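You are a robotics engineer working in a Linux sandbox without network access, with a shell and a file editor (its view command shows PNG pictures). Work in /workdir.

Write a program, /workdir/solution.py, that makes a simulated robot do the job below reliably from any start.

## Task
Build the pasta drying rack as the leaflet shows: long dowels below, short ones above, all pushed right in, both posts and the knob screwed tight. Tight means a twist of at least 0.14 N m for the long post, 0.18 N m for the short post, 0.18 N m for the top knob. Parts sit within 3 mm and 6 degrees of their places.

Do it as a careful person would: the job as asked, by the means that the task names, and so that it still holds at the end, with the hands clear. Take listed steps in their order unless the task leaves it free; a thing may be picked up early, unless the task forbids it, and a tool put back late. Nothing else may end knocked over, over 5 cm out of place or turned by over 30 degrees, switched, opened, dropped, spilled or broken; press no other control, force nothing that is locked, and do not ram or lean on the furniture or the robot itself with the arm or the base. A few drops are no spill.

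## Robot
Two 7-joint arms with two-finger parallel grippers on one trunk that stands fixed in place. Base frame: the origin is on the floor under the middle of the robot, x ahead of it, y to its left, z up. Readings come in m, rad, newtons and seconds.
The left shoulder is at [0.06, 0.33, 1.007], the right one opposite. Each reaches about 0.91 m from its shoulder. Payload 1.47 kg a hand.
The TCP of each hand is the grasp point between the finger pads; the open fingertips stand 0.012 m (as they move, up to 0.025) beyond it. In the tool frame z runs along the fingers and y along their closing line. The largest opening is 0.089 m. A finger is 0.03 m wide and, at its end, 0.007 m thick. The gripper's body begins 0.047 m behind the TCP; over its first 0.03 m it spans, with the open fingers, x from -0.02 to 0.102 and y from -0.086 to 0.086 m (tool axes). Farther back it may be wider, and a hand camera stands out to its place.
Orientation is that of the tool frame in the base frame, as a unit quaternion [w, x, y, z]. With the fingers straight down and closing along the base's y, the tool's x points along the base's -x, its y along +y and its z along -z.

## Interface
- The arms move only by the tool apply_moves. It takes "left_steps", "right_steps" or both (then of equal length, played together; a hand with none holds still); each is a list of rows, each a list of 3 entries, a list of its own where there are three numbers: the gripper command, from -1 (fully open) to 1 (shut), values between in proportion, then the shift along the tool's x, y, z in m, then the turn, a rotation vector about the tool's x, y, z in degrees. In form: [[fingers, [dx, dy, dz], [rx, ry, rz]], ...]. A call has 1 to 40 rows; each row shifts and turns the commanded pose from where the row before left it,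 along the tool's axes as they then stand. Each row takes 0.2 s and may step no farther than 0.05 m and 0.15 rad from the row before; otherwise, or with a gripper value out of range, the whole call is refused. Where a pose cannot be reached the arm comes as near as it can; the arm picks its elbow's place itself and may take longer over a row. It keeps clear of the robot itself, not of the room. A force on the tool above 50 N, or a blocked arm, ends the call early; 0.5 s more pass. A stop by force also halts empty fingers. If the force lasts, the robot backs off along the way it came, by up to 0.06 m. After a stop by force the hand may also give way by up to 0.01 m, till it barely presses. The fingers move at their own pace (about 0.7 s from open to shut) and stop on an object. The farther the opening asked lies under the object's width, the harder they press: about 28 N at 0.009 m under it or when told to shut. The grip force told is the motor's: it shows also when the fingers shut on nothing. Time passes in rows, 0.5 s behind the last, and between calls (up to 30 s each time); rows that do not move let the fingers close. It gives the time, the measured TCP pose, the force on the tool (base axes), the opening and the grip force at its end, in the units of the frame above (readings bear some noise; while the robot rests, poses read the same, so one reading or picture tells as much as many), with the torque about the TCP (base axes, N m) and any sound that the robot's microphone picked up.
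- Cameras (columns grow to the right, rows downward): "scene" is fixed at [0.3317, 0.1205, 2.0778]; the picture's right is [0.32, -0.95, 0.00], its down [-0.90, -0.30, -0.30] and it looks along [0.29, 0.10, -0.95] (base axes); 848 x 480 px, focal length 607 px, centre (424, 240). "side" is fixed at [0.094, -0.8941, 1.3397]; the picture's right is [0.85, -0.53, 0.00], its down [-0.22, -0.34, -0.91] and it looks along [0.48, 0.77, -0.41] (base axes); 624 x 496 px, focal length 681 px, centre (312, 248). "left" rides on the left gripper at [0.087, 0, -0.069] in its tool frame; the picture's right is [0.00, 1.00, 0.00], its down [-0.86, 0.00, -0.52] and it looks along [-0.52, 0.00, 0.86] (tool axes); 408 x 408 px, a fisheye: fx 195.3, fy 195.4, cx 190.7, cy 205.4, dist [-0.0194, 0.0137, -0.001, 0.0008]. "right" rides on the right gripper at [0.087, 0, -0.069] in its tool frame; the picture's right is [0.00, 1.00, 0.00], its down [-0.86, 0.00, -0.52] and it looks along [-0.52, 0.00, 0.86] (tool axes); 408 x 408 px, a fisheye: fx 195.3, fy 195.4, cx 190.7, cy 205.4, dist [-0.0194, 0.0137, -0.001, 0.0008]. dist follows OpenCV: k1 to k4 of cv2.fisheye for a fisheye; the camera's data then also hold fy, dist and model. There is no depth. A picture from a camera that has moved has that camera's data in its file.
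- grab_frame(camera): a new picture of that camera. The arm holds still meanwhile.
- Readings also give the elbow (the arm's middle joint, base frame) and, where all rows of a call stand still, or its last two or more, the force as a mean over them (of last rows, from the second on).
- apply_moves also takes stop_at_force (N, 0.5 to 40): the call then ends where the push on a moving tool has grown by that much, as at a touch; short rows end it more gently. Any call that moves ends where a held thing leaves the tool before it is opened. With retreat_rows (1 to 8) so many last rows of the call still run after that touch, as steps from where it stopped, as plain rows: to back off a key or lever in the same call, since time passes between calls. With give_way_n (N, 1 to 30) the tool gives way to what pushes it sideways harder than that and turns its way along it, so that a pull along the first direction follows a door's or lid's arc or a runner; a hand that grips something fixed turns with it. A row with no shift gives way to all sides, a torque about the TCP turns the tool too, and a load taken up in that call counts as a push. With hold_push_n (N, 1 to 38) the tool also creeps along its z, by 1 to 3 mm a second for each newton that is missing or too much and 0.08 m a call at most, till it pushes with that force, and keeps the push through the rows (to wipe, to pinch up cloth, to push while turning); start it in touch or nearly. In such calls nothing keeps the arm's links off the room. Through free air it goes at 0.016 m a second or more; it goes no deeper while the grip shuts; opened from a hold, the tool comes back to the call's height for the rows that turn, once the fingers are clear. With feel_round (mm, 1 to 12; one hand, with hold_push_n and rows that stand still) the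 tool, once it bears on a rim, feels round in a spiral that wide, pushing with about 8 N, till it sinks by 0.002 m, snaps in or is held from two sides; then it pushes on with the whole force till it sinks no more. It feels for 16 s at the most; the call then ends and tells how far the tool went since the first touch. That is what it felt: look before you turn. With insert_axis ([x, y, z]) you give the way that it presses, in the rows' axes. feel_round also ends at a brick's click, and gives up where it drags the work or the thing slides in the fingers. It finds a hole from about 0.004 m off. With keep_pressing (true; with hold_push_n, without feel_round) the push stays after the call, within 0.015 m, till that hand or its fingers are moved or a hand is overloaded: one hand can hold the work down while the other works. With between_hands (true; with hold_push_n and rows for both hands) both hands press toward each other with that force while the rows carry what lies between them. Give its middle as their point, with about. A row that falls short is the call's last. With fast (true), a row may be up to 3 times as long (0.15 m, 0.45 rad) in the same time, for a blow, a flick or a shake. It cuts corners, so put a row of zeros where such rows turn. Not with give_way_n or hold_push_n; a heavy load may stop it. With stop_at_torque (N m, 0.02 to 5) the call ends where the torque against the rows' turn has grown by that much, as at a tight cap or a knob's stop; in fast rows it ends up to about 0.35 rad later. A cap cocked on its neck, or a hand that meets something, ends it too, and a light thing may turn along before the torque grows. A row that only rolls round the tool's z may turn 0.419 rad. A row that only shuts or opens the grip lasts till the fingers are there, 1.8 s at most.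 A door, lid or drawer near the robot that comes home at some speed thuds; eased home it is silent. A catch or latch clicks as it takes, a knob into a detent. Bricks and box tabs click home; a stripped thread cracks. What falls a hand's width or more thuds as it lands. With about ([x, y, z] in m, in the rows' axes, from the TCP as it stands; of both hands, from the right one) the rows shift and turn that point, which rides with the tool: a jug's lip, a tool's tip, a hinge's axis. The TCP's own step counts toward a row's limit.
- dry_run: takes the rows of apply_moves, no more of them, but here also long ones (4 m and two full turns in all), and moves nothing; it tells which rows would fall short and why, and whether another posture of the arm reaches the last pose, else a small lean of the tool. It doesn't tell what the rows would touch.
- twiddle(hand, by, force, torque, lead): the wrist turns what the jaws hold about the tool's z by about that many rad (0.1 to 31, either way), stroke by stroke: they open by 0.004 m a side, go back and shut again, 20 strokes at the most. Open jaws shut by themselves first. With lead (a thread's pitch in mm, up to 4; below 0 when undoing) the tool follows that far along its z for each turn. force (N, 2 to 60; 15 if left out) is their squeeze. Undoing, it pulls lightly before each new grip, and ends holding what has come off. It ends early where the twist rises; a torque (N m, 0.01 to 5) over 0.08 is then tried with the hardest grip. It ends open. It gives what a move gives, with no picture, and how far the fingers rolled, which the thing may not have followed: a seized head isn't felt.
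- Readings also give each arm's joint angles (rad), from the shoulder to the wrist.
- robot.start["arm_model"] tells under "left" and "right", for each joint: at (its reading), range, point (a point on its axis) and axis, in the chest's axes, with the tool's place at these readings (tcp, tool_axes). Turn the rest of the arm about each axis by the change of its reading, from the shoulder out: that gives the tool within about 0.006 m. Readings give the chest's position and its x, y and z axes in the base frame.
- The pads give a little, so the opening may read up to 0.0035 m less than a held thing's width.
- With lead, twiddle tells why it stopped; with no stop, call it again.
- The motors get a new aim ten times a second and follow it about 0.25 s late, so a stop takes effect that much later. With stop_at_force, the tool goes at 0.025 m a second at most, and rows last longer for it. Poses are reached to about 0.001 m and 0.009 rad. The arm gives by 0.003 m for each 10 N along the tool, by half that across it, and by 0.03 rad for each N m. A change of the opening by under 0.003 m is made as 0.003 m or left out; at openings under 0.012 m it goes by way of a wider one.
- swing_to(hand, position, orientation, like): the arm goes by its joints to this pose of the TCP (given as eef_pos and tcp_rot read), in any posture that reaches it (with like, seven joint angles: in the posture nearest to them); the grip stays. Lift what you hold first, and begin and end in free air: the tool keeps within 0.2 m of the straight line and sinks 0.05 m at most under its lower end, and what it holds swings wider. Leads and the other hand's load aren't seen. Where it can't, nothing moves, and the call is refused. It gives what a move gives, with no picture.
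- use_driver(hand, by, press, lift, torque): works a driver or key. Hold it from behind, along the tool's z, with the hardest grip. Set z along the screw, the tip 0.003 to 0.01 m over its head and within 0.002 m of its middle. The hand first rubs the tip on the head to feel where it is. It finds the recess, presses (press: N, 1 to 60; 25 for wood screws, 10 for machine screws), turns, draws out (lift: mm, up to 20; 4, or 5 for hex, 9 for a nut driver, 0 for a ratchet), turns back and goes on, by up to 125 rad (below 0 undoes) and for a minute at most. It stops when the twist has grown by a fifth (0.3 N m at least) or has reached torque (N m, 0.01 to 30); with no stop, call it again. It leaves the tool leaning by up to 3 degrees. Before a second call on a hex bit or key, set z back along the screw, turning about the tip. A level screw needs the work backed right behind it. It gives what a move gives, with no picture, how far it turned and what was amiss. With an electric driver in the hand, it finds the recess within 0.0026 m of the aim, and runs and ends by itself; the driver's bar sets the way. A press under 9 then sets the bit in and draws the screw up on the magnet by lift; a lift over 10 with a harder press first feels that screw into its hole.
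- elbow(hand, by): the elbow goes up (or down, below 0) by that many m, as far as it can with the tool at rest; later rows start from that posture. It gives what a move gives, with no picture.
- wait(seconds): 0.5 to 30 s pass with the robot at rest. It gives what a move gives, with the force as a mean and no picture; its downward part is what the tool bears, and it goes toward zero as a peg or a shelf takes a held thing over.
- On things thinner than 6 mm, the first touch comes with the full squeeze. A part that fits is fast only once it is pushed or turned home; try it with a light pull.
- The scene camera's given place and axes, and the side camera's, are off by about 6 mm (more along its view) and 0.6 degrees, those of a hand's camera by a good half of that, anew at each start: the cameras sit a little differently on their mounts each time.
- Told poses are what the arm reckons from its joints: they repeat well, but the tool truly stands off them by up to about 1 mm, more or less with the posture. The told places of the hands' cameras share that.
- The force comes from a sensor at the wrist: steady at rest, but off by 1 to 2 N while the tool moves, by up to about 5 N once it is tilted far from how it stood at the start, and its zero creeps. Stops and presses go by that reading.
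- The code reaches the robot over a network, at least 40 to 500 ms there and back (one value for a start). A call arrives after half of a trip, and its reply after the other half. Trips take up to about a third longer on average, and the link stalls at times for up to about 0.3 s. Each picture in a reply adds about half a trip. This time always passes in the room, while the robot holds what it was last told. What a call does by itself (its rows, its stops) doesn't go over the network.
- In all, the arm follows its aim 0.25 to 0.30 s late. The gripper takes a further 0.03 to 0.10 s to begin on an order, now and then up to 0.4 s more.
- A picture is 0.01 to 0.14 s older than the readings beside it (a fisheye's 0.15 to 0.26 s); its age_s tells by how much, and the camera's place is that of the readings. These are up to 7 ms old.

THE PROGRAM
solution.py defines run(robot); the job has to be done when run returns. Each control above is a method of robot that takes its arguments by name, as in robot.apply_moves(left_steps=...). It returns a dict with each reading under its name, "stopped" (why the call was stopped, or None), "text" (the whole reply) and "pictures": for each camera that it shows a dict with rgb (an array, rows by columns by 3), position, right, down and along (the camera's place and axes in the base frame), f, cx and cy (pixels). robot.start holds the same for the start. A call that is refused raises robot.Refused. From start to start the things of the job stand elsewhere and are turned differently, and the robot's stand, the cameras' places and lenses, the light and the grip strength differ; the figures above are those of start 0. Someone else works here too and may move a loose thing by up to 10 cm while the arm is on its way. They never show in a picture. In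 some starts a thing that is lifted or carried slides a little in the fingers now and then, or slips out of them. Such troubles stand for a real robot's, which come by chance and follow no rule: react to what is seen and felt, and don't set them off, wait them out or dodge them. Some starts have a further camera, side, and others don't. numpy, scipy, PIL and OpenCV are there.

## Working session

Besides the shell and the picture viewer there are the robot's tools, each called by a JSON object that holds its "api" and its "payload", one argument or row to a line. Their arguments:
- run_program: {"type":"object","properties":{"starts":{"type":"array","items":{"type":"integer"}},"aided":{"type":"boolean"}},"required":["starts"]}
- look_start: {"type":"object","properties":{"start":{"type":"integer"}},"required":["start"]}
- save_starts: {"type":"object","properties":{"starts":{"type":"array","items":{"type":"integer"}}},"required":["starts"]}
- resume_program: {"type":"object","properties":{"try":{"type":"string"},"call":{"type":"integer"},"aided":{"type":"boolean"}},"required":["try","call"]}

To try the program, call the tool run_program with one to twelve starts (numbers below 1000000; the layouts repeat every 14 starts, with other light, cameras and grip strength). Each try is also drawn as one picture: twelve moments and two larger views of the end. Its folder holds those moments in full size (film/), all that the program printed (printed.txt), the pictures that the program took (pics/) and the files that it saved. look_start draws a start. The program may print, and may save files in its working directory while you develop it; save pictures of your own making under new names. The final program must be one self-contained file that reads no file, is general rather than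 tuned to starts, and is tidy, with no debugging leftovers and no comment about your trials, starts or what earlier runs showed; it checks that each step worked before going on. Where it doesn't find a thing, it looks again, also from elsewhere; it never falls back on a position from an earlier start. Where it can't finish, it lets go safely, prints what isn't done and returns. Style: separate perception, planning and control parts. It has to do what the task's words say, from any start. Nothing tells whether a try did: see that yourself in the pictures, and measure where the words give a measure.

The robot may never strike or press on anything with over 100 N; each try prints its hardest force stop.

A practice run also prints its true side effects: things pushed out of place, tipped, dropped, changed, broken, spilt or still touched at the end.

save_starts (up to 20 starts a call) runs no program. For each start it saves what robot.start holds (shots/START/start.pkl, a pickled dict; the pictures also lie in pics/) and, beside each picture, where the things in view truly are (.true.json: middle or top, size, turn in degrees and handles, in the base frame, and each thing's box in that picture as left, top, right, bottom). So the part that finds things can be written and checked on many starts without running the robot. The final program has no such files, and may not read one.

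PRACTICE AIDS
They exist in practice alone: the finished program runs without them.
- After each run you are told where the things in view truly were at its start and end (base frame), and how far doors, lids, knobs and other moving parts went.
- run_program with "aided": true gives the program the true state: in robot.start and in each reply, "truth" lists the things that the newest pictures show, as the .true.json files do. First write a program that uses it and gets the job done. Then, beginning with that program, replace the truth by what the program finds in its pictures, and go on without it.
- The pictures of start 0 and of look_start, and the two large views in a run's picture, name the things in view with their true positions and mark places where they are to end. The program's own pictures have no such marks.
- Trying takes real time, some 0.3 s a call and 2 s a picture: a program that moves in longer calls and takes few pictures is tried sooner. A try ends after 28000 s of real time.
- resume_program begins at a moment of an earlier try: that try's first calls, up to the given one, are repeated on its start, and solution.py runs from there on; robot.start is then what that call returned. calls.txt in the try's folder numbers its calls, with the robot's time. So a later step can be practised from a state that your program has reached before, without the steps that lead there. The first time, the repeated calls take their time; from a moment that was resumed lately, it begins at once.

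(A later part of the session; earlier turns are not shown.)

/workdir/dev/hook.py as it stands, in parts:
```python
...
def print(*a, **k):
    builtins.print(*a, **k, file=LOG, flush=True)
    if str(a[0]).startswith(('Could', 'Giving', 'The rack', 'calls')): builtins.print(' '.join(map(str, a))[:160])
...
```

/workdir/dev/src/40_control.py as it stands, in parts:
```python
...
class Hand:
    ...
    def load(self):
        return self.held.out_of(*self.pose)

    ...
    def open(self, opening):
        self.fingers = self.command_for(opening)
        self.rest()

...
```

```bash
cd /workdir && cat dev/src/50_job.py
```

```text
# ---------------------------------------------------------------- the job

class Job:
    """The steps of the leaflet. Each raises Trouble if it does not work, and may then be tried again."""

    def __init__(self, robot):
        self.body = Body(robot)
        self.eyes = Eyes(self.body)
        self.hands = {hand.sign: hand for hand in self.body.hands.values()}
        self.loose = []
        self.rack = None
        self.spot = None
        self.tries = 0

    def steps(self):
        steps = [('find the parts', self.take_stock), ('draw the foot near', self.draw_foot)]
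        for post, dowel in ((LONG_POST, LONG_DOWEL), (SHORT_POST, SHORT_DOWEL)):
            steps += [(f'set the {post.name} on', self.mount, post), (f'screw the {post.name} tight', self.tighten),
                      (f'slide a hub onto the {post.name}', self.mount, HUB, dowel),
                      ('turn a hole of that hub to the side', self.aim_hub)]
            for number in range(1, 5):
                steps += [(f'set {dowel.name} {number} in', self.start_dowel),
                          (f'push {dowel.name} {number} right in', self.push_dowel),
                          ('turn the hub on', self.turn_on)]
        return steps + [('set the top knob on', self.mount, KNOB), ('screw the top knob tight', self.tighten),
                        ('stagger the tiers', self.stagger), ('take the hands away', self.stand_back)]

    # -- getting about

    @property
    def cruise(self):
        """A height for the TCP at which the fingers pass over all loose parts and dowels."""
        dowels = [tier.height + 0.055 for tier in self.rack.tiers] if self.rack else []
        return max([self.eyes.table + 0.2] + dowels)

    def rise(self, hand, z=0.0):
        z = max(z, self.cruise)
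        if hand.aim[0][2] < z - 0.005:
            hand.move(at_height(hand.aim[0], z))

    def park(self, hand):
        place = np.array([0.36, hand.sign * 0.48, self.eyes.table + 0.34])
        if np.linalg.norm(hand.place - place) > 0.01:
            hand.travel(place, tool_axes(0, 20))

    def withdraw(self, hand):
        """Lets go of what is fixed, keeps what is loose, and gets out of the way."""
        hand.move(*hand.pose)
        if hand.held is None and hand.fingers > 0.99:
            hand.open(hand.width + 0.02)
        near_rack = self.rack and np.linalg.norm((hand.place - self.rack.foot.place)[:2]) < 0.12
        self.rise(hand, self.rack.top + (0.11 if hand.held else 0.06) if near_rack else 0.0)
        self.park(hand)

    def stand_back(self):
        for hand in self.hands.values():
            self.withdraw(hand)

    def side_of(self, part):
        return 1 if part.place[1] > self.spot[1] else -1

    # -- finding

    def take_stock(self):
        self.stand_back()
        scene = self.eyes.look('scene')
        self.eyes.find_table(scene)
        parts = [part for kind, count in KIT.items() for part in self.eyes.as_laid_out(scene, kind)[:count]]
        hubs = sorted((part for part in parts if part.kind is HUB), key=lambda hub: hub.place[1])
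        if parts[0].kind is not FOOT or len(hubs) < 2:
            raise Trouble('the foot and the hubs are not in view')
        heights, shifts = [], []
        for side, hub in zip((-1, 1), hubs):
            hand, views = self.hands[side], []
            for pose in survey_poses(hub, side):
                hand.travel(*pose, opening=0.004)
                views.append(self.eyes.look(hand.side))
            self.park(hand)
            guesses = [part for part in parts if not part.lying and abs(part.place[1] - hub.place[1]) < 0.3]
            seen, table = self.eyes.calibrate(hand.side, views, guesses)
            heights.append(table)
            shifts += [min((part.place - guess.place for guess in guesses if guess.kind is part.kind),
                           key=np.linalg.norm) for part in seen]
        shift = at_height(np.median(shifts, axis=0), np.mean(heights) - self.eyes.table)
        self.eyes.table += shift[2]
        self.eyes.mounts['scene'][:3] += at_height(shift, 0) @ scene.told_axes
        for part in parts:
            part.place += shift
        self.rack, self.loose = Rack(parts[0]), parts[1:]
        self.spot = self.eyes.work_spot(scene, self.rack.foot)

    def find_again(self, kind):
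        self.stand_back()
        scene = self.eyes.look('scene').without(self.rack.things)
        self.loose += self.eyes.as_laid_out(scene, kind)[:1]

    def whereabouts(self, kind, side):
        """A loose part of a kind; of several, the nearest to the rack on the given side."""
        if not any(part.kind is kind for part in self.loose):
            self.find_again(kind)
        parts = [part for part in self.loose if part.kind is kind]
        if not parts:
            raise Trouble(f'no {kind.name} is to be seen')
        return min(parts, key=lambda part: np.linalg.norm(part.place - self.spot - [0, 0.1 * side, 0]))

    def watch_rack(self, hand):
        view = self.eyes.look(hand.side)
        self.eyes.follow_rack(view, self.rack)
        return view

    # -- the foot

    def draw_foot(self):
        """Takes the foot by its stud and slides it over the table to the work spot."""
        rack, hand = self.rack, self.hands[1 if self.spot[1] > 0 else -1]
        heading = -15 * hand.sign
        stud = rack.foot.place[2] + FOOT.grip
        for over in (0.17, 0.04):
            for _ in range(3):
                before = rack.at(stud + over)
                if over > 0.1:
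                    hand.travel(*pose_at(before - 0.03 * bearing(heading), heading), opening=FOOT.opening)
                else:
                    hand.move(*pose_at(before, heading))
                self.watch_rack(hand)
                if np.linalg.norm(rack.at(before[2]) - before) < 0.015:
                    break
        place, axes = pose_at(rack.at(stud), heading)
        hand.settle(place + UP * 0.016, axes)
        if hand.move(place - UP * 0.004, step=0.003, stop_at_force=3) is None:
            raise Trouble('the fingers do not touch the foot')
        rise = hand.place[2] - TOUCH_HEIGHT - self.eyes.table
        hand.settle(at_height(place, hand.place[2] + 0.002), axes)
        hand.close()
        if not hand.grips(0.008):
            raise Trouble('the fingers have missed the stud')
        if abs(rise) < 0.005:
            self.eyes.set_table(self.eyes.table + rise)
            for part in self.loose + [rack.foot]:
                part.place[2] += rise
            rack = self.rack = Rack(rack.foot)
        drag = at_height(self.spot - rack.foot.place, 0)
        hand.shift(drag, step=0.015)
        rack.foot.place += drag
        hand.open(FOOT.opening)
        self.rise(hand)
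        self.watch_rack(hand)
        if np.linalg.norm((rack.foot.place - self.spot)[:2]) > 0.015:
            raise Trouble('the foot has not come along')

    # -- picking up

    def fetch(self, kind, side=0):
        """Picks up a part of a kind, unless a hand has one. Looks at it on the way down, as it may be moved."""
        for hand in self.hands.values():
            if hand.held is not None and hand.grips(2 * kind.radius):
                return hand
            hand.held = None
        part = self.whereabouts(kind, side)
        self.loose.remove(part)
        hand = self.hands[side if kind.lies else self.side_of(part)]
        self.park(self.hands[-hand.sign])
        for _ in range(4):
            heading = grasp_heading(hand.chain, part, self.loose + self.rack.things, bias=(0, 15, -15)[self.tries % 3])
            if heading is None:
                raise Trouble(f'the {kind.name} is out of reach')
            top = part.place[2] + (0 if part.lying else kind.top)
            place, axes = pose_at(part.place + part.axis * kind.grip, heading)
            hover = max(self.cruise, top + 0.09)
            self.rise(hand)
            hand.travel(at_height(place, hover), axes, kind.opening)
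            part, moved = self.spy(hand, part)
            if moved > 0.04:
                continue
            if part.lying:
                heading += wrap(angle_of(part.axis) - heading, 180)
            place, axes = pose_at(part.place + part.axis * kind.grip, heading)
            hand.move(at_height(place, top + 0.055), axes)
            part, moved = self.spy(hand, part)
            if moved < 0.01:
                break
        else:
            raise Trouble(f'the {kind.name} does not stay in one place')
        self.loose = [other for other in self.loose if other.kind is not kind or separation(other, part) > 0.02]
        if part.lying:
            heading += wrap(angle_of(part.axis) - heading, 180)
        place, axes = pose_at(part.place + part.axis * kind.grip, heading)
        hand.move(at_height(place, top + 0.045), axes)
        if hand.move(place, step=0.005, stop_at_force=8):
            raise Trouble(f'the fingers have met something beside the {kind.name}')
        hand.settle(place, axes)
        held = part.into(*hand.pose)
        hand.close()
        if not hand.grips(2 * kind.radius):
            raise Trouble(f'the fingers have missed the {kind.name}')
        hand.held = Thing(kind, held.place * [1, 0, 1], unit(held.axis * [1, 0, 1]))
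        hand.shift(UP * 0.03, step=0.015)
        self.rise(hand, hover)
        self.check_grip(hand)
        return hand

    def spy(self, hand, guess):
        """Looks for a loose part. Gives it, and how far it is from the guess."""
        view = self.eyes.look(hand.side).without(self.rack.things)
        part = self.eyes.track(view, guess)
        if part is None:
            raise Trouble(f'the {guess.kind.name} is not where it was')
        return part, np.linalg.norm(part.centre - guess.centre)

    @staticmethod
    def check_grip(hand):
        kind = hand.held.kind
        if not hand.grips(2 * kind.radius):
            hand.held = None
            raise Trouble(f'the {kind.name} has slipped out of the fingers')

    def check_load(self, hand, view):
        self.check_grip(hand)
        load = self.eyes.measure_load(view, hand)
        if load.support > 0.4:
            hand.held = load.into(*hand.pose)

    # -- posts, hubs and the knob

    def mount(self, kind, dowel=None):
        """Sets a part onto the top of the stack. A hub is for the given kind of dowels."""
        rack = self.rack
        side = self.side_of(self.whereabouts(dowel, 0)) if dowel else 0
        hand = self.fetch(kind, side)
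        heading = -40 * hand.sign
        axes = tool_axes(heading)
        rest = rack.seat + kind.rests
        lift = UP * (rack.top - rest)

        def down():
            return rack.at(rest) - axes @ hand.held.place

        hand.travel(down() + lift + UP * 0.025 - 0.06 * bearing(heading), axes)
        self.check_load(hand, self.watch_rack(hand))
        hand.move(down() + lift + UP * 0.012)
        for offset in [np.zeros(3)] + [0.003 * bearing(heading + angle) for angle in (0, 180, 60, 240, 120, 300)]:
            hand.settle(down() + offset + lift + UP * 0.005, axes)
            self.check_grip(hand)
            touched = hand.move(down() + offset - UP * 0.01, step=0.004, stop_at_force=9) or hand.force[2] > 3
            gap = hand.place[2] - down()[2]
            if gap < 0.003:
                break
            hand.move(at_height(hand.place, down()[2] + lift[2] + 0.005))
        else:
            raise Trouble(f'the {kind.name} does not go on')
        if gap < -0.005 or not touched:
            raise Trouble(f'the {kind.name} finds nothing to rest on')
        hand.move(hand.place, axes)
        hand.open(kind.opening + 0.003)
        hand.held = None
        rack.add(kind)
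        if dowel:
            rack.tiers.append(Tier(dowel, side, rest + HUB.middle))
        hand.shift(0.03 * (UP - bearing(heading)))
        self.rise(hand, rack.top + 0.05)

    def tighten(self):
        """Screws the uppermost part down, pressing on it so that the loose foot does not turn along."""
        rack, hand = self.rack, self.hands[1 if self.spot[1] > 0 else -1]
        kind, seat = rack.stack[-1]
        self.park(self.hands[-hand.sign])
        z = seat + kind.rests + min(kind.profile[-1, 0], kind.top - 0.002)
        over = rack.top + kind.rests + 0.037
        hand.travel(rack.at(over), tool_axes(0, 0), kind.opening - 0.008)
        self.watch_rack(hand)
        hand.move(rack.at(over))
        turned = 0.0
        for _ in range(kind.turns + 4):
            hand.roll(np.degrees(hand.joints[6] - WRIST_RANGE))
            hand.settle(rack.at(z - kind.rests * min(turned / 360 / kind.turns, 1)), hand.aim[1])
            free = hand.torque[2]
            hand.close()
            if not hand.grips(2 * kind.radius):
                raise Trouble(f'the {kind.name} is not between the fingers')
            hand.shift(-UP * 0.011)
            wound = hand.joints[6]
            stopped = hand.roll(np.degrees(wound + WRIST_RANGE - 0.0), sink=0.001, stop_at_torque=0.12)
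            turned += np.degrees(wound - hand.joints[6])
            if stopped and self.twist_home(hand, free) > kind.torque + 0.06:
                break
            hand.move(hand.place, hand.pose[1])
            hand.open(2 * kind.radius + 0.016)
        else:
            raise Trouble(f'the {kind.name} does not get tight')
        hand.move(hand.place, hand.pose[1])
        hand.open(kind.opening - 0.008)
        hand.move(at_height(hand.aim[0], over))
        self.rise(hand)

    @staticmethod
    def twist_home(hand, free):
        """Turns on in small steps till the twist is well above what counts as tight. Gives the highest twist."""
        twist = 0.0
        for _ in range(14):
            if twist > 0.35 or hand.joints[6] < -WRIST_RANGE - 0.1:
                break
            if hand.force[2] < 12:
                hand.shift(-UP * (15 - hand.force[2]) * 0.0007)
            hand.roll(5)
            twist = max(twist, hand.torque[2] - free)
        return twist

    # -- dowels

    def hole_near(self, hand, view, direction):
        angle = view.hole(self.rack.hub(self.rack.tiers[-1]))
        if angle is None:
            raise Trouble(f'the {hand.side} camera sees no hole in the hub')
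        return direction + wrap(angle - direction, 90)

    def swing_round(self, hand, degrees):
        """Carries what the hand grips round the rack's axis."""
        (place, axes), centre = hand.pose, self.rack.at(hand.place[2])
        arc = [turn('z', angle) for angle in np.linspace(0, degrees, int(abs(degrees) / 5) + 2)[1:]]
        hand.follow([(centre + step @ (place - centre), step @ axes) for step in arc])
        return wrap(angle_of(hand.pose[1][:, 1]) - angle_of(axes[:, 1]))

    def grip_hub(self, hand, heading):
        tier = self.rack.tiers[-1]
        hand.travel(*pose_at(self.rack.at(tier.height + 0.075), heading), opening=0.08)
        self.watch_rack(hand)
        hand.move(*pose_at(self.rack.at(tier.height + 0.03), heading))
        hand.settle(*pose_at(self.rack.at(tier.height), heading))
        hand.close()
        if not hand.grips(2 * HUB.radius):
            raise Trouble('the fingers have missed the hub')

    def free_hub(self, hand):
        hand.open(0.08)
        hand.shift(UP * 0.075)

    def aim_hub(self):
        """Turns the bare hub till a hole faces the hand that brings the dowels."""
        tier = self.rack.tiers[-1]
        hand, direction = self.hands[tier.side], 90 * tier.side
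        for _ in range(3):
            hand.travel(*pose_at(self.rack.at(tier.height + 0.03) + 0.13 * bearing(direction), direction + 180))
            error = self.hole_near(hand, self.watch_rack(hand), direction) - direction
            self.rise(hand, tier.height + 0.09)
            if abs(error) < 6:
                return
            self.grip_hub(hand, -40 * tier.side + error / 2)
            self.swing_round(hand, -error)
            self.free_hub(hand)
        raise Trouble('the hub does not turn')

    def start_dowel(self):
        """One hand holds the hub between its holes; the other sets the tip of a dowel into the free hole."""
        rack, tier = self.rack, self.rack.tiers[-1]
        hand, holder = self.fetch(tier.dowel, tier.side), self.hands[-tier.side]
        direction = 90 * tier.side

        def at_mouth():
            """The pose that has the dowel in line with the hole and its tip at the hub's wall."""
            slope = np.degrees(np.arctan2(hand.held.axis[0], hand.held.axis[2]))
            axes = tool_axes(direction + 180, 90 - slope % 180)
            middle = rack.at(tier.height) + bearing(direction) * (tier.home + HOLE_DEPTH)
            return middle - axes @ hand.held.place, axes

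        place, axes = at_mouth()
        hand.travel(place + 0.04 * bearing(direction) + UP * 0.05, axes)
        self.check_grip(hand)
        hand.move(place + 0.025 * bearing(direction))
        view = self.watch_rack(hand)
        self.check_load(hand, view)
        direction = self.hole_near(hand, view, direction)
        self.grip_hub(holder, direction - 45 * tier.side)
        view = self.watch_rack(hand)
        self.check_load(hand, view)
        direction = self.hole_near(hand, view, direction)
        mouth, axes = at_mouth()
        out, aside = bearing(direction), bearing(direction + 90)
        for across, up in ((0, 0), (0, 1), (0, -1), (1, 0), (-1, 0), (0, 2), (0, -2)):
            place = mouth + 0.0025 * (across * aside + up * UP)
            hand.settle(place + 0.005 * out, axes)
            self.check_grip(hand)
            hand.move(place - 0.007 * out, step=0.003, stop_at_force=4)
            if (place - hand.place) @ out > 0.003:
                break
            hand.move(hand.place + 0.006 * out)
        else:
            hand.move(mouth + 0.025 * out)
            raise Trouble('the dowel does not find the hole')
        tier.spokes.append(direction)
        self.entry = (place, axes)
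        hand.held = None

    def press(self, hand, holder, mouth, axes, limit):
        """Pushes toward the hub in short steps, while the holder keeps its place against the push.
        mouth is the TCP's place at no depth. Gives the depth and the force after each step."""
        out, hold = bearing(self.rack.tiers[-1].spokes[-1]), holder.pose
        course = [(0.0, 0.0)]
        while course[-1][1] < limit and course[-1][0] < HOLE_DEPTH + 0.003 and len(course) < 24:
            ahead = mouth - out * ((mouth - hand.place) @ out + 0.003)
            self.body.step_both({hand: hand.corrected(ahead, axes), holder: holder.corrected(*hold)})
            course.append(((mouth - hand.place + holder.place - hold[0]) @ out, hand.force @ out))
        self.body.step_both({hand: hand.pose, holder: holder.pose})
        return np.array(course).T

    def push_dowel(self):
        """Pushes the dowel home. Its stop must be felt at the hole's full depth, or the fingers may have slid."""
        rack, tier = self.rack, self.rack.tiers[-1]
        hand, holder = self.hands[tier.side], self.hands[-tier.side]
        direction = tier.spokes[-1]
        if self.entry is not None:
            depth, force = self.press(hand, holder, *self.entry, limit=26)
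            self.entry = None
            deep = depth > HOLE_DEPTH - 0.002
            if force[deep].max(initial=0) > max(force[~deep].max() + 2.5, 16):
                return
            hand.open(tier.dowel.opening)
            hand.shift(UP * 0.04)
        else:
            self.grip_hub(holder, direction - 45 * tier.side)
            hand.travel(*pose_at(rack.spoke(tier, direction).place + UP * 0.05, direction + 180))
        out, axes = bearing(direction), tool_axes(direction + 180)
        mouth = rack.at(tier.height) + out * (HUB.radius + tier.dowel.length) - axes @ FINGERTIP
        hand.move(mouth + UP * 0.04 + 0.004 * out, axes)
        hand.close()
        hand.settle(mouth + 0.004 * out, axes)
        hand.move(mouth - HOLE_DEPTH * out, step=0.004, stop_at_force=5)
        depth, force = self.press(hand, holder, mouth, axes, limit=32)
        hand.shift(0.008 * out)
        hand.shift(UP * 0.04)
        hand.open(tier.dowel.opening)
        if depth[-1] < HOLE_DEPTH - 0.0025 or force.max() < 16:
            raise Trouble('the dowel does not go home')

    def grip_spoke(self, hand, tier, angle, radius):
        point = self.rack.at(tier.height) + radius * bearing(angle)
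        hand.move(*pose_at(point + UP * 0.04, angle + 180))
        hand.settle(*pose_at(point, angle + 180))
        hand.close()
        if not hand.grips(2 * tier.dowel.radius):
            raise Trouble('the fingers have missed the dowel')

    def turn_on(self):
        """Turns the hub by its newest dowel: to the next hole, or the full lower tier into its stagger."""
        tier = self.rack.tiers[-1]
        hand, holder = self.hands[tier.side], self.hands[-tier.side]
        full = len(tier.spokes) == 4
        target = tier.side * (180 if not full else 90 + STAGGER * (len(self.rack.tiers) == 1))
        if not hand.grips(2 * tier.dowel.radius):
            self.grip_spoke(hand, tier, tier.spokes[-1], tier.home)
        if holder.grips(2 * HUB.radius):
            self.free_hub(holder)
        self.park(holder)
        if abs(wrap(target - tier.spokes[-1])) > 8:
            tier.turn(self.swing_round(hand, wrap(target - tier.spokes[-1])))
        hand.open(tier.dowel.opening)
        self.rise(hand, tier.height + 0.07)

    def stagger(self):
        """The hubs turn freely, so the lower tier is set between the upper dowels last of all."""
        rack, (lower, upper) = self.rack, self.rack.tiers
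        hand = self.hands[1 if self.spot[1] > 0 else -1]
        side = 135 * hand.sign
        self.park(self.hands[-hand.sign])
        for _ in range(3):
            hand.travel(*pose_at(rack.at(upper.height + 0.06) + 0.09 * bearing(side), side + 180), opening=0.028)
            view = self.watch_rack(hand)
            angles = [view.spokes(rack.hub(tier), tier.dowel) for tier in (lower, upper)]
            if None in angles:
                raise Trouble('the dowels do not show')
            error = wrap(angles[0] - angles[1] - STAGGER, 90)
            if abs(error) < 2:
                return
            angle = side + wrap(angles[0] - side, 90)
            radius = lower.home + lower.dowel.length / 2 - 0.015
            hand.move(*pose_at(rack.at(upper.height + 0.06) + radius * bearing(angle), angle + 180))
            self.grip_spoke(hand, lower, angle, radius)
            self.swing_round(hand, -error)
            hand.open(0.028)
            self.rise(hand, upper.height + 0.075)
        raise Trouble('the lower tier does not turn')

    # -- when a step fails

    def set_down(self):
        """Lays what a hand still holds on the table, and takes the hands away."""
        self.stand_back()


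def run(robot):
    job = Job(robot)
    steps = job.steps()
    for done, (name, action, *arguments) in enumerate(steps):
        for job.tries in range(4):
            try:
                if job.tries:
                    job.stand_back()
                action(*arguments)
                break
            except (Trouble, robot.Refused) as trouble:
                print(f'Could not {name}: {trouble}.')
        else:
            print('Giving up. Not done:', '; '.join(step[0] for step in steps[done:]))
            try:
                job.set_down()
            except (Trouble, robot.Refused) as trouble:
                print(f'Could not clear the hands: {trouble}.')
            return
    print('The rack is built.')
```

```bash
cd /workdir && cat dev/hook.py dev/mk.py dev/tl.py dev/lg.sh
```

```text
# ---------------------------------------------------------------- DEV
import base64, io, pickle, sys, time
np.set_printoptions(precision=1, suppress=True, linewidth=250)
KIND = {'drying rack foot': FOOT, 'hub': HUB, 'long post': LONG_POST, 'short post': SHORT_POST, 'top knob': KNOB, 'long dowel': LONG_DOWEL, 'short dowel': SHORT_DOWEL}
import builtins
LOG = open('log.txt', 'w')
def print(*a, **k):
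    builtins.print(*a, **k, file=LOG, flush=True)
    if str(a[0]).startswith(('Could', 'Giving', 'The rack', 'calls')): builtins.print(' '.join(map(str, a))[:160])
class D: calls = 0; T = None; n = 0; t = 0; job = None
class Proxy:
    def __init__(s, r): s.r = r; s.start = r.start; s.Refused = r.Refused
    def __getattr__(s, n):
        f = getattr(s.r, n)
        def g(**a):
            try: r = f(**a)
            except s.Refused as e: print('   ! refused', n, str(e)[:100]); raise
            D.calls += 1; D.t = r.get('time', D.t)
            if n == 'grab_frame': D.T = r.get('truth'); D.pic = r['pictures'][a['camera']]
            extra = [l for l in r['text'].split('\n') if l and not l.startswith(('left_', 'right_', 'time', 'chest', 'left joints', 'right joints', 'truth'))]
            extra = [e for e in extra if not (('stop_at_force' in a or 'stop_at_torque' in a) and ('as was asked' in e or 'torque' in e))]
            if extra and n != 'grab_frame': print('   !', n, D.t, [e[:150] for e in extra])
            return r
        return g
def truth_of(thing):
    c = [t for t in D.T or [] if KIND.get(t['name']) is thing.kind]
    if not c: return None, None
    def place(t): return np.array(t['centre']) - (0 if thing.kind.lies else thing.axis * thing.kind.top / 2)
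    t = min(c, key=lambda t: np.linalg.norm(place(t) - thing.place)); return place(t), t
def err(tag, thing):
    if thing is None: print('   ', tag, 'None'); return
    p, t = truth_of(thing); s = f'   {tag} #{D.n} {thing.kind.name} sup {thing.support:.2f}'
    if p is None: print(s, thing.place * 1000); return
    s += f' err {(thing.place - p) * 1000}'
    if thing.kind.lies: s += f" dyaw {wrap(angle_of(thing.axis) - t['yaw'] - 90, 180):.1f} slope {np.degrees(thing.axis[2]):.1f}"
    if t['tilt'] != (90 if thing.kind.lies else 0): s += f" TILT {t['tilt']}"
    print(s)
def patch(cls, name):
    def deco(f):
        old = getattr(cls, name); new = lambda *a, **k: f(old, *a, **k)
        setattr(cls, name, staticmethod(new) if isinstance(cls.__dict__[name], staticmethod) else new)
    return deco
class P(pickle.Pickler):
    def persistent_id(s, o): return o.name if isinstance(o, Kind) else ('cls', o.__name__) if o in (Thing, Tier, Rack) else None
    def persistent_id(s, o):
        if isinstance(o, Kind): return o.name
        if isinstance(o, type) and o in (Thing, Tier, Rack): return o.__name__
class U(pickle.Unpickler):
    def persistent_load(s, n): return {**{k.name: k for k in KIT}, 'Thing': Thing, 'Tier': Tier, 'Rack': Rack}[n]
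def state(job):
    b = io.BytesIO(); P(b).dump({'job': {k: v for k, v in vars(job).items() if k not in ('body', 'eyes', 'hands')}, 'eyes': {k: v for k, v in vars(job.eyes).items() if k not in ('body', 'sweeps')},
        'hands': {s: {k: v for k, v in vars(h).items() if k not in ('body', 'chain')} for s, h in job.hands.items()}}); return b.getvalue()
@patch(Eyes, 'look')
def _(old, s, camera):
    v = old(s, camera); D.n += 1
    pic = dict(D.pic, rgb=cv2.imencode('.png', np.asarray(D.pic['rgb']))[1])
    pickle.dump({'pic': pic, 'camera': camera, 'state': {k: x for k, x in s.body.readings.items() if k not in ('pictures', 'arm_model', 'text')}, 'truth': D.T, 'job': state(D.job), 'by': [sys._getframe(i).f_code.co_name for i in (2, 3)]}, open(f'v{D.n:03d}.pkl', 'wb'))
    return v
@patch(Eyes, 'track')
def _(old, s, *a, **k):
    t = old(s, *a, **k); err('track', t); return t
@patch(Eyes, 'follow_rack')
def _(old, s, view, rack, *a, **k):
    r = old(s, view, rack, *a, **k)
    if rack.tiers: err('rack', rack.hub(rack.tiers[-1]))
    return r
@patch(Eyes, 'measure_load')
def _(old, view, hand):
    before = hand.load; t = old(view, hand); print('    load moved', (t.place - before.place) * 1000, end=''); err('', t); return t
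@patch(Eyes, 'calibrate')
def _(old, s, camera, *a):
    parts, table = old(s, camera, *a); m = s.mounts[camera]; print('   mount', camera, m[:3] * 1000, np.round(np.degrees(m[3:]), 2).tolist(), 'table %.4f' % table)
    for p in parts: err('calib', p)
    return parts, table
@patch(Eyes, 'set_table')
def _(old, s, z):
    old(s, z); print('    table %.4f' % z, {c: (np.round(m[:3] * 1000, 1).tolist(), np.round(np.degrees(m[3:]), 2).tolist()) for c, m in s.mounts.items()})
@patch(Job, 'hole_near')
def _(old, s, *a):
    r = old(s, *a); t = truth_of(s.rack.hub(s.rack.tiers[-1]))[1]; print('    hole %.1f' % r, t and 'err %.1f' % wrap(r - t['yaw'], 90)); return r
@patch(Job, 'press')
def _(old, *a, **k):
    r = old(*a, **k); print('    press', ' '.join('%.1f/%.0f' % (d * 1000, f) for d, f in r.T[1:])); return r
@patch(Job, 'twist_home')
def _(old, hand, *a):
    r = old(hand, *a); print('    twist %.2f' % r, hand.force, 'q7 %.2f' % hand.joints[6]); return r
@patch(Hand, 'move')
def _(old, h, place, *a, **k):
    r = old(h, place, *a, **k)
    if 'stop_at_force' in k and (r or np.linalg.norm(h.force) > 3): print('    guarded', h.side[0], 'stop' if r else 'end', 'short by', (h.place - place) * 1000, 'F', h.force)
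    return r
@patch(Job, 'steps')
def _(old, job):
    D.job = job
    if RESUME:
        st = U(io.BytesIO(base64.b64decode(RESUME))).load(); vars(job).update(st['job']); vars(job.eyes).update(st['eyes'])
        for s, h in job.hands.items(): vars(h).update(st['hands'][s])
    def wrapped(i, name, action):
        def f(*a):
            print(f'== {i} {name} call {D.calls} t {D.t:.0f} cpu {time.process_time():.0f}')
            if not job.tries: open(f's{i:02d}.state', 'wb').write(state(job))
            return action(*a)
        return f
    return [(n, wrapped(i, n, a), *r) for i, (n, a, *r) in enumerate(old(job))][FIRST:LAST]
_run = run
def run(robot):
    D.calls = CALL0; _run(Proxy(robot)); print('calls', D.calls, 't', D.t)
    if D.job.spot is not None: print('spot', D.job.spot * 1000)
"""mk.py final | mk.py dev [last] | mk.py resume RUN step [last]"""
import sys,glob,re,base64
src=''.join(open(f).read() for f in sorted(glob.glob('/workdir/dev/src/*.py')))
src=re.sub(r'\n{4,}','\n\n\n',src)
a=sys.argv[1:]
if a[0]!='final':
    first,last,res,call=0,None,None,0
    if a[0]=='dev' and len(a)>1: last=int(a[1])
    if a[0]=='resume':
        d=glob.glob(f'/workdir/runs/{a[1]}_*')[0]; first=int(a[2]); last=int(a[3]) if len(a)>3 else None
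        res=base64.b64encode(open(f'{d}/s{first:02d}.state','rb').read()).decode()
        call=int(re.search(rf'== {first} .*? call (\d+)',open(d+'/log.txt').read()).group(1)); print(d,'call',call)
    src+=f'\nFIRST, LAST, RESUME, CALL0 = {first}, {last}, {res!r}, {call}\n'+open('/workdir/dev/hook.py').read()
    import os
    if os.path.exists('/workdir/dev/extra.py'): src+=open('/workdir/dev/extra.py').read(); print('with extra')
open('/workdir/solution.py','w').write(src); compile(src,'s','exec')
import pickle,json,glob,time,sys,io
sys.path.insert(0,'/workdir/dev')
from mont import mont
for f in ('00_head','10_parts','20_percep','30_plan'): exec(compile(open(f'/workdir/dev/src/{f}.py').read(),f,'exec'))
np.set_printoptions(precision=2,suppress=True,linewidth=200)
KIND={'drying rack foot':FOOT,'hub':HUB,'long post':LONG_POST,'short post':SHORT_POST,'top knob':KNOB,'long dowel':LONG_DOWEL,'short dowel':SHORT_DOWEL}
class U(pickle.Unpickler):
    def persistent_load(s, n): return {**{k.name: k for k in KIT}, 'Thing': Thing, 'Tier': Tier, 'Rack': Rack}[n]
def true_things(T):
    out=[]
    for t in T or []:
        k=KIND.get(t['name'])
        if k is None: continue
        c=np.array(t['centre'])
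        if k.lies: out.append(Thing(k,c,bearing(t['yaw']+90)))
        else: out.append(Thing(k,at_height(c,t['foot_top_z'][0])))
    return out
def grippers(st):
    out=[]
    for h in ('left','right'):
        w,x,y,z=st[h+'_tcp_rot']; out.append((np.array(st[h+'_eef_pos']),Rotation.from_quat([x,y,z,w]).as_matrix(),st[h+'_grip_width']))
    return out
def loadv(f,mount=None):
    d=pickle.load(open(f,'rb')); p=d['pic']; fish=p.get('model')=='fisheye'
    if p['rgb'].ndim<3: p['rgb']=cv2.imdecode(p['rgb'],cv2.IMREAD_COLOR)
    job=U(io.BytesIO(d['job'])).load() if 'job' in d else None
    if mount is None: mount=job['eyes']['mounts'][d['camera']].copy() if job else np.zeros(6)
    v=View(p,mount,grippers(d['state']) if fish else ()); v.raw=p['rgb']; v.state=d['state']; v.truth=true_things(d['truth']); v.T=d['truth']; v.job=job; v.camera=d.get('camera'); v.by=d.get('by'); return v
def V(run,start,n,mount=None): return loadv(f'/workdir/runs/{int(run):03d}_start{start}/v{n:03d}.pkl',mount)
def draw(v,things,s=2,crop=None,mask=True):
    im=v.raw.astype(np.float32).copy()
    if mask: im[v.clear==0]=im[v.clear==0]*0.6+[0,0,70]
    im=cv2.resize(im.astype(np.uint8),None,fx=s,fy=s,interpolation=cv2.INTER_CUBIC)
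    for t in things:
        p,a,o,f=v.edges(t,2)
        if len(p)==0: continue
        for u,ok in zip((v.project(p)+0.5)*s-0.5,f): cv2.circle(im,(int(round(u[0])),int(round(u[1]))),1,(0,255,0) if ok else (255,0,0),-1)
    if crop: im=im[int(crop[1]*s):int(crop[3]*s),int(crop[0]*s):int(crop[2]*s)]
    return im
def classes(v): return (np.dstack([v.wood['dark']+v.wood['light'],v.wood['light']+0.3*v.green,0.4*(v.clear==0)])*255).clip(0,255).astype(np.uint8)
# lg.sh RUN START [from step]
awk -v f=${3:-0} '/^== /{on=($2>=f)} on' /workdir/runs/$1_start$2/log.txt | sed 's/  */ /g; s/\[ /[/g; s/ \]/]/g; s/track //; s/ sup / /; s/ err / /; s/ cpu [0-9]*//; s/long /L/; s/short /S/; s/guarded //; s/short by//' | awk '/^==/{printf "\n%s |", $0; next} {printf "%s;", $0}' | cut -c1-${4:-900}; echo
```

```bash
cd /workdir && sh dev/lg.sh 026 10 3 220 | head -80; python - <<'E'
import pickle, numpy as np
s=pickle.load(open('shots/10/start.pkl','rb'))
for side in ('left','right'):
    print(side, np.round(s['arm_model'][side]['range'],3).tolist())
E
```

```text
== 3 screw the Lpost tight call 122 t 176 | #20 foot 0.89 [0.2 0.3 0.1]; ! apply_moves 210.5 ['right hand out of reach, approached as far as the arm can: row 1 (row 1: joint 7 at its end (1 is at the shoulder); Sby 0.001
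== 3 screw the Lpost tight call 186 t 269 | #21 foot 0.89 [0.6 0.3 0.1]; ! apply_moves 298.9 ['right hand out of reach, approached as far as the arm can: row 1 (row 1: joint 7 at its end (1 is at the shoulder); Sby 0.001
== 3 screw the Lpost tight call 239 t 344 | #22 foot 0.90 [0.9 -0.7 0.1]; ! apply_moves 370.6 ['right hand out of reach, approached as far as the arm can: row 1 (row 1: joint 7 at its end (1 is at the shoulder); Sby 0.00
== 3 screw the Lpost tight call 280 t 400 | #23 foot 0.90 [0.6 -0.2 0.1]; ! apply_moves 429.4 ['right hand out of reach, approached as far as the arm can: row 1 (row 1: joint 7 at its end (1 is at the shoulder); Sby 0.00

left [[-3.054, 3.054], [-2.025, 2.059], [-3.054, 3.054], [-0.052, 3.159], [-3.054, 3.054], [-1.658, 3.107], [-3.054, 3.054]]
right [[-3.054, 3.054], [-2.025, 2.059], [-3.054, 3.054], [-0.052, 3.159], [-3.054, 3.054], [-1.658, 3.107], [-3.054, 3.054]]
```

```bash
cd /workdir && awk '/^== 3/{on=1} on' runs/026_start10/log.txt | cut -c1-260 | head -60; sed -n 1,5p runs/026_start10/calls.txt | cut -c1-300; sed -n 122,165p runs/026_start10/calls.txt | cut -c1-200
```

```text
== 3 screw the long post tight call 122 t 176 cpu 5
   track #20 foot sup 0.89 err [0.2 0.3 0.1]
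   ! apply_moves 210.5 ['right hand out of reach, approached as far as the arm can: row 1 (row 1: joint 7 at its end (1 is at the shoulder); short by 0.001 m and 0.122 rad)']
   ! apply_moves 213.4 ['right hand out of reach, approached as far as the arm can: row 1 (row 1: joint 7 at its end (1 is at the shoulder); short by 0.0 m and 0.227 rad)']
   ! apply_moves 223.7 ['right hand out of reach, approached as far as the arm can: row 1 (row 1: joint 7 at its end (1 is at the shoulder); short by 0.0 m and 0.244 rad)']
   ! apply_moves 235.3 ['right hand out of reach, approached as far as the arm can: row 2 (row 2: joint 7 at its end (1 is at the shoulder); short by 0.0 m and 0.244 rad)']
   ! apply_moves 251.5 ['right hand out of reach, approached as far as the arm can: row 4 (row 4: joint 7 at its end (1 is at the shoulder); short by 0.0 m and 0.14 rad)']
   ! apply_moves 253.3 ['right hand out of reach, approached as far as the arm can: row 1 (row 1: joint 7 at its end (1 is at the shoulder); short by 0.0 m and 0.105 rad)']
   ! apply_moves 254.3 ['right hand out of reach, approached as far as the arm can: row 1 (row 1: joint 7 at its end (1 is at the shoulder); short by 0.001 m and 0.105 rad)']
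Could not screw the long post tight: the right arm does not get to [ 0.6 -0.   0.9].
== 3 screw the long post tight call 186 t 269 cpu 5
   track #21 foot sup 0.89 err [0.6 0.3 0.1]
   ! apply_moves 298.9 ['right hand out of reach, approached as far as the arm can: row 1 (row 1: joint 7 at its end (1 is at the shoulder); short by 0.001 m and 0.14 rad)']
   ! apply_moves 302.1 ['right hand out of reach, approached as far as the arm can: row 1 (row 1: joint 7 at its end (1 is at the shoulder); short by 0.0 m and 0.209 rad)']
   ! apply_moves 311.9 ['right hand out of reach, approached as far as the arm can: row 1 (row 1: joint 7 at its end (1 is at the shoulder); short by 0.0 m and 0.244 rad)']
   ! apply_moves 324.0 ['right hand out of reach, approached as far as the arm can: row 2 (row 2: joint 7 at its end (1 is at the shoulder); short by 0.0 m and 0.227 rad)']
Could not screw the long post tight: the right arm does not get to [ 0.6 -0.   0.9].
   ! apply_moves 334.4 ['right hand out of reach, approached as far as the arm can: row 16 (row 16: joint 7 at its end (1 is at the shoulder); short by 0.0 m and 0.07 rad)']
   ! apply_moves 335.3 ['right hand out of reach, approached as far as the arm can: row 1 (row 1: joint 7 at its end (1 is at the shoulder); short by 0.011 m and 0.0 rad)']
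== 3 screw the long post tight call 239 t 344 cpu 6
   track #22 foot sup 0.90 err [ 0.9 -0.7  0.1]
   ! apply_moves 370.6 ['right hand out of reach, approached as far as the arm can: row 1 (row 1: joint 7 at its end (1 is at the shoulder); short by 0.001 m and 0.157 rad)']
   ! apply_moves 375.3 ['right hand out of reach, approached as far as the arm can: row 1 (row 1: joint 7 at its end (1 is at the shoulder); short by 0.0 m and 0.192 rad)']
   ! apply_moves 385.2 ['right hand out of reach, approached as far as the arm can: row 1 (row 1: joint 7 at its end (1 is at the shoulder); short by 0.001 m and 0.209 rad)']
Could not screw the long post tight: the right arm does not get to [ 0.6 -0.   0.9].
   ! apply_moves 392.4 ['right hand out of reach, approached as far as the arm can: row 8 (row 8: joint 7 at its end (1 is at the shoulder); short by 0.001 m and 0.087 rad)']
   ! apply_moves 393.3 ['right hand out of reach, approached as far as the arm can: row 1 (row 1: joint 7 at its end (1 is at the shoulder); short by 0.004 m and 0.0 rad)']
== 3 screw the long post tight call 280 t 400 cpu 6
   track #23 foot sup 0.90 err [ 0.6 -0.2  0.1]
   ! apply_moves 429.4 ['right hand out of reach, approached as far as the arm can: row 1 (row 1: joint 7 at its end (1 is at the shoulder); short by 0.001 m and 0.192 rad)']
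   ! apply_moves 432.6 ['right hand out of reach, approached as far as the arm can: row 1 (row 1: joint 7 at its end (1 is at the shoulder); short by 0.0 m and 0.14 rad)']
   ! apply_moves 444.6 ['right hand out of reach, approached as far as the arm can: row 1 (row 1: joint 7 at its end (1 is at the shoulder); short by 0.0 m and 0.209 rad)']
   ! apply_moves 448.7 ['right hand out of reach, approached as far as the arm can: row 1 (row 1: joint 7 at its end (1 is at the shoulder); short by 0.001 m and 0.209 rad)']
   ! apply_moves 449.6 ['right hand out of reach, approached as far as the arm can: row 1 (row 1: joint 7 at its end (1 is at the shoulder); short by 0.002 m and 0.122 rad)']
   ! apply_moves 452.1 ['right hand out of reach, approached as far as the arm can: row 1 (row 1: joint 7 at its end (1 is at the shoulder); short by 0.011 m and 0.349 rad)']
   ! apply_moves 457.8 ['right hand out of reach, approached as far as the arm can: row 1 (row 1: joint 7 at its end (1 is at the shoulder); short by 0.001 m and 0.209 rad)']
   ! apply_moves 458.7 ['right hand out of reach, approached as far as the arm can: row 1 (row 1: joint 7 at its end (1 is at the shoulder); short by 0.006 m and 0.07 rad)']
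   ! apply_moves 462.1 ['right hand out of reach, approached as far as the arm can: row 1 (row 1: joint 7 at its end (1 is at the shoulder); short by 0.01 m and 0.349 rad)']
   ! apply_moves 471.6 ['right hand out of reach, approached as far as the arm can: row 1 (row 1: joint 7 at its end (1 is at the shoulder); short by 0.0 m and 0.314 rad)']
Could not screw the long post tight: the long post does not get tight.
Giving up. Not done: screw the long post tight; slide a hub onto the long post; turn a hole of that hub to the side; set long dowel 1 in; push long dowel 1 right in; turn the hub on; set long dowel 2 in; push long dowel 2 right in; turn the hub on
   ! apply_moves 483.9 ['right hand out of reach, approached as far as the arm can: row 3 (row 3: joint 7 at its end (1 is at the shoulder); short by 0.0 m and 0.07 rad)']
   ! apply_moves 484.8 ['right hand out of reach, approached as far as the arm can: row 1 (row 1: joint 7 at its end (1 is at the shoulder); short by 0.011 m and 0.0 rad)']
calls 353 t 493.0
spot [600.   -5.4 738.5]
1 0.9 s apply_moves
2 2.5 s swing_to
3 4.2 s swing_to
4 6.2 s swing_to
5 7.1 s apply_moves
122 176.4 s apply_moves
123 178.3 s swing_to
124 180.0 s swing_to
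125 182.6 s swing_to
126 184.5 s swing_to
127 186.7 s apply_moves
128 187.8 s wait
129 188.0 s grab_frame
130 189.0 s apply_moves
131 191.1 s apply_moves
132 192.2 s apply_moves
133 193.2 s apply_moves
134 194.1 s apply_moves
135 195.4 s apply_moves
136 196.3 s apply_moves
137 197.8 s apply_moves
138 198.7 s apply_moves
139 200.1 s apply_moves
140 203.7 s apply_moves
141 205.4 s apply_moves
142 206.3 s apply_moves
143 207.2 s apply_moves
144 208.6 s apply_moves
145 209.5 s apply_moves
146 210.5 s apply_moves
147 211.4 s apply_moves
148 212.5 s apply_moves
149 213.4 s apply_moves
150 214.3 s apply_moves
151 215.7 s apply_moves
152 216.6 s apply_moves
153 218.2 s apply_moves
154 219.1 s apply_moves
155 220.1 s apply_moves
156 221.6 s apply_moves
157 222.7 s apply_moves
158 223.7 s apply_moves
159 224.6 s apply_moves
160 226.3 s apply_moves
161 227.4 s apply_moves
162 228.5 s apply_moves
163 229.4 s apply_moves
164 230.6 s apply_moves
165 233.1 s apply_moves
```

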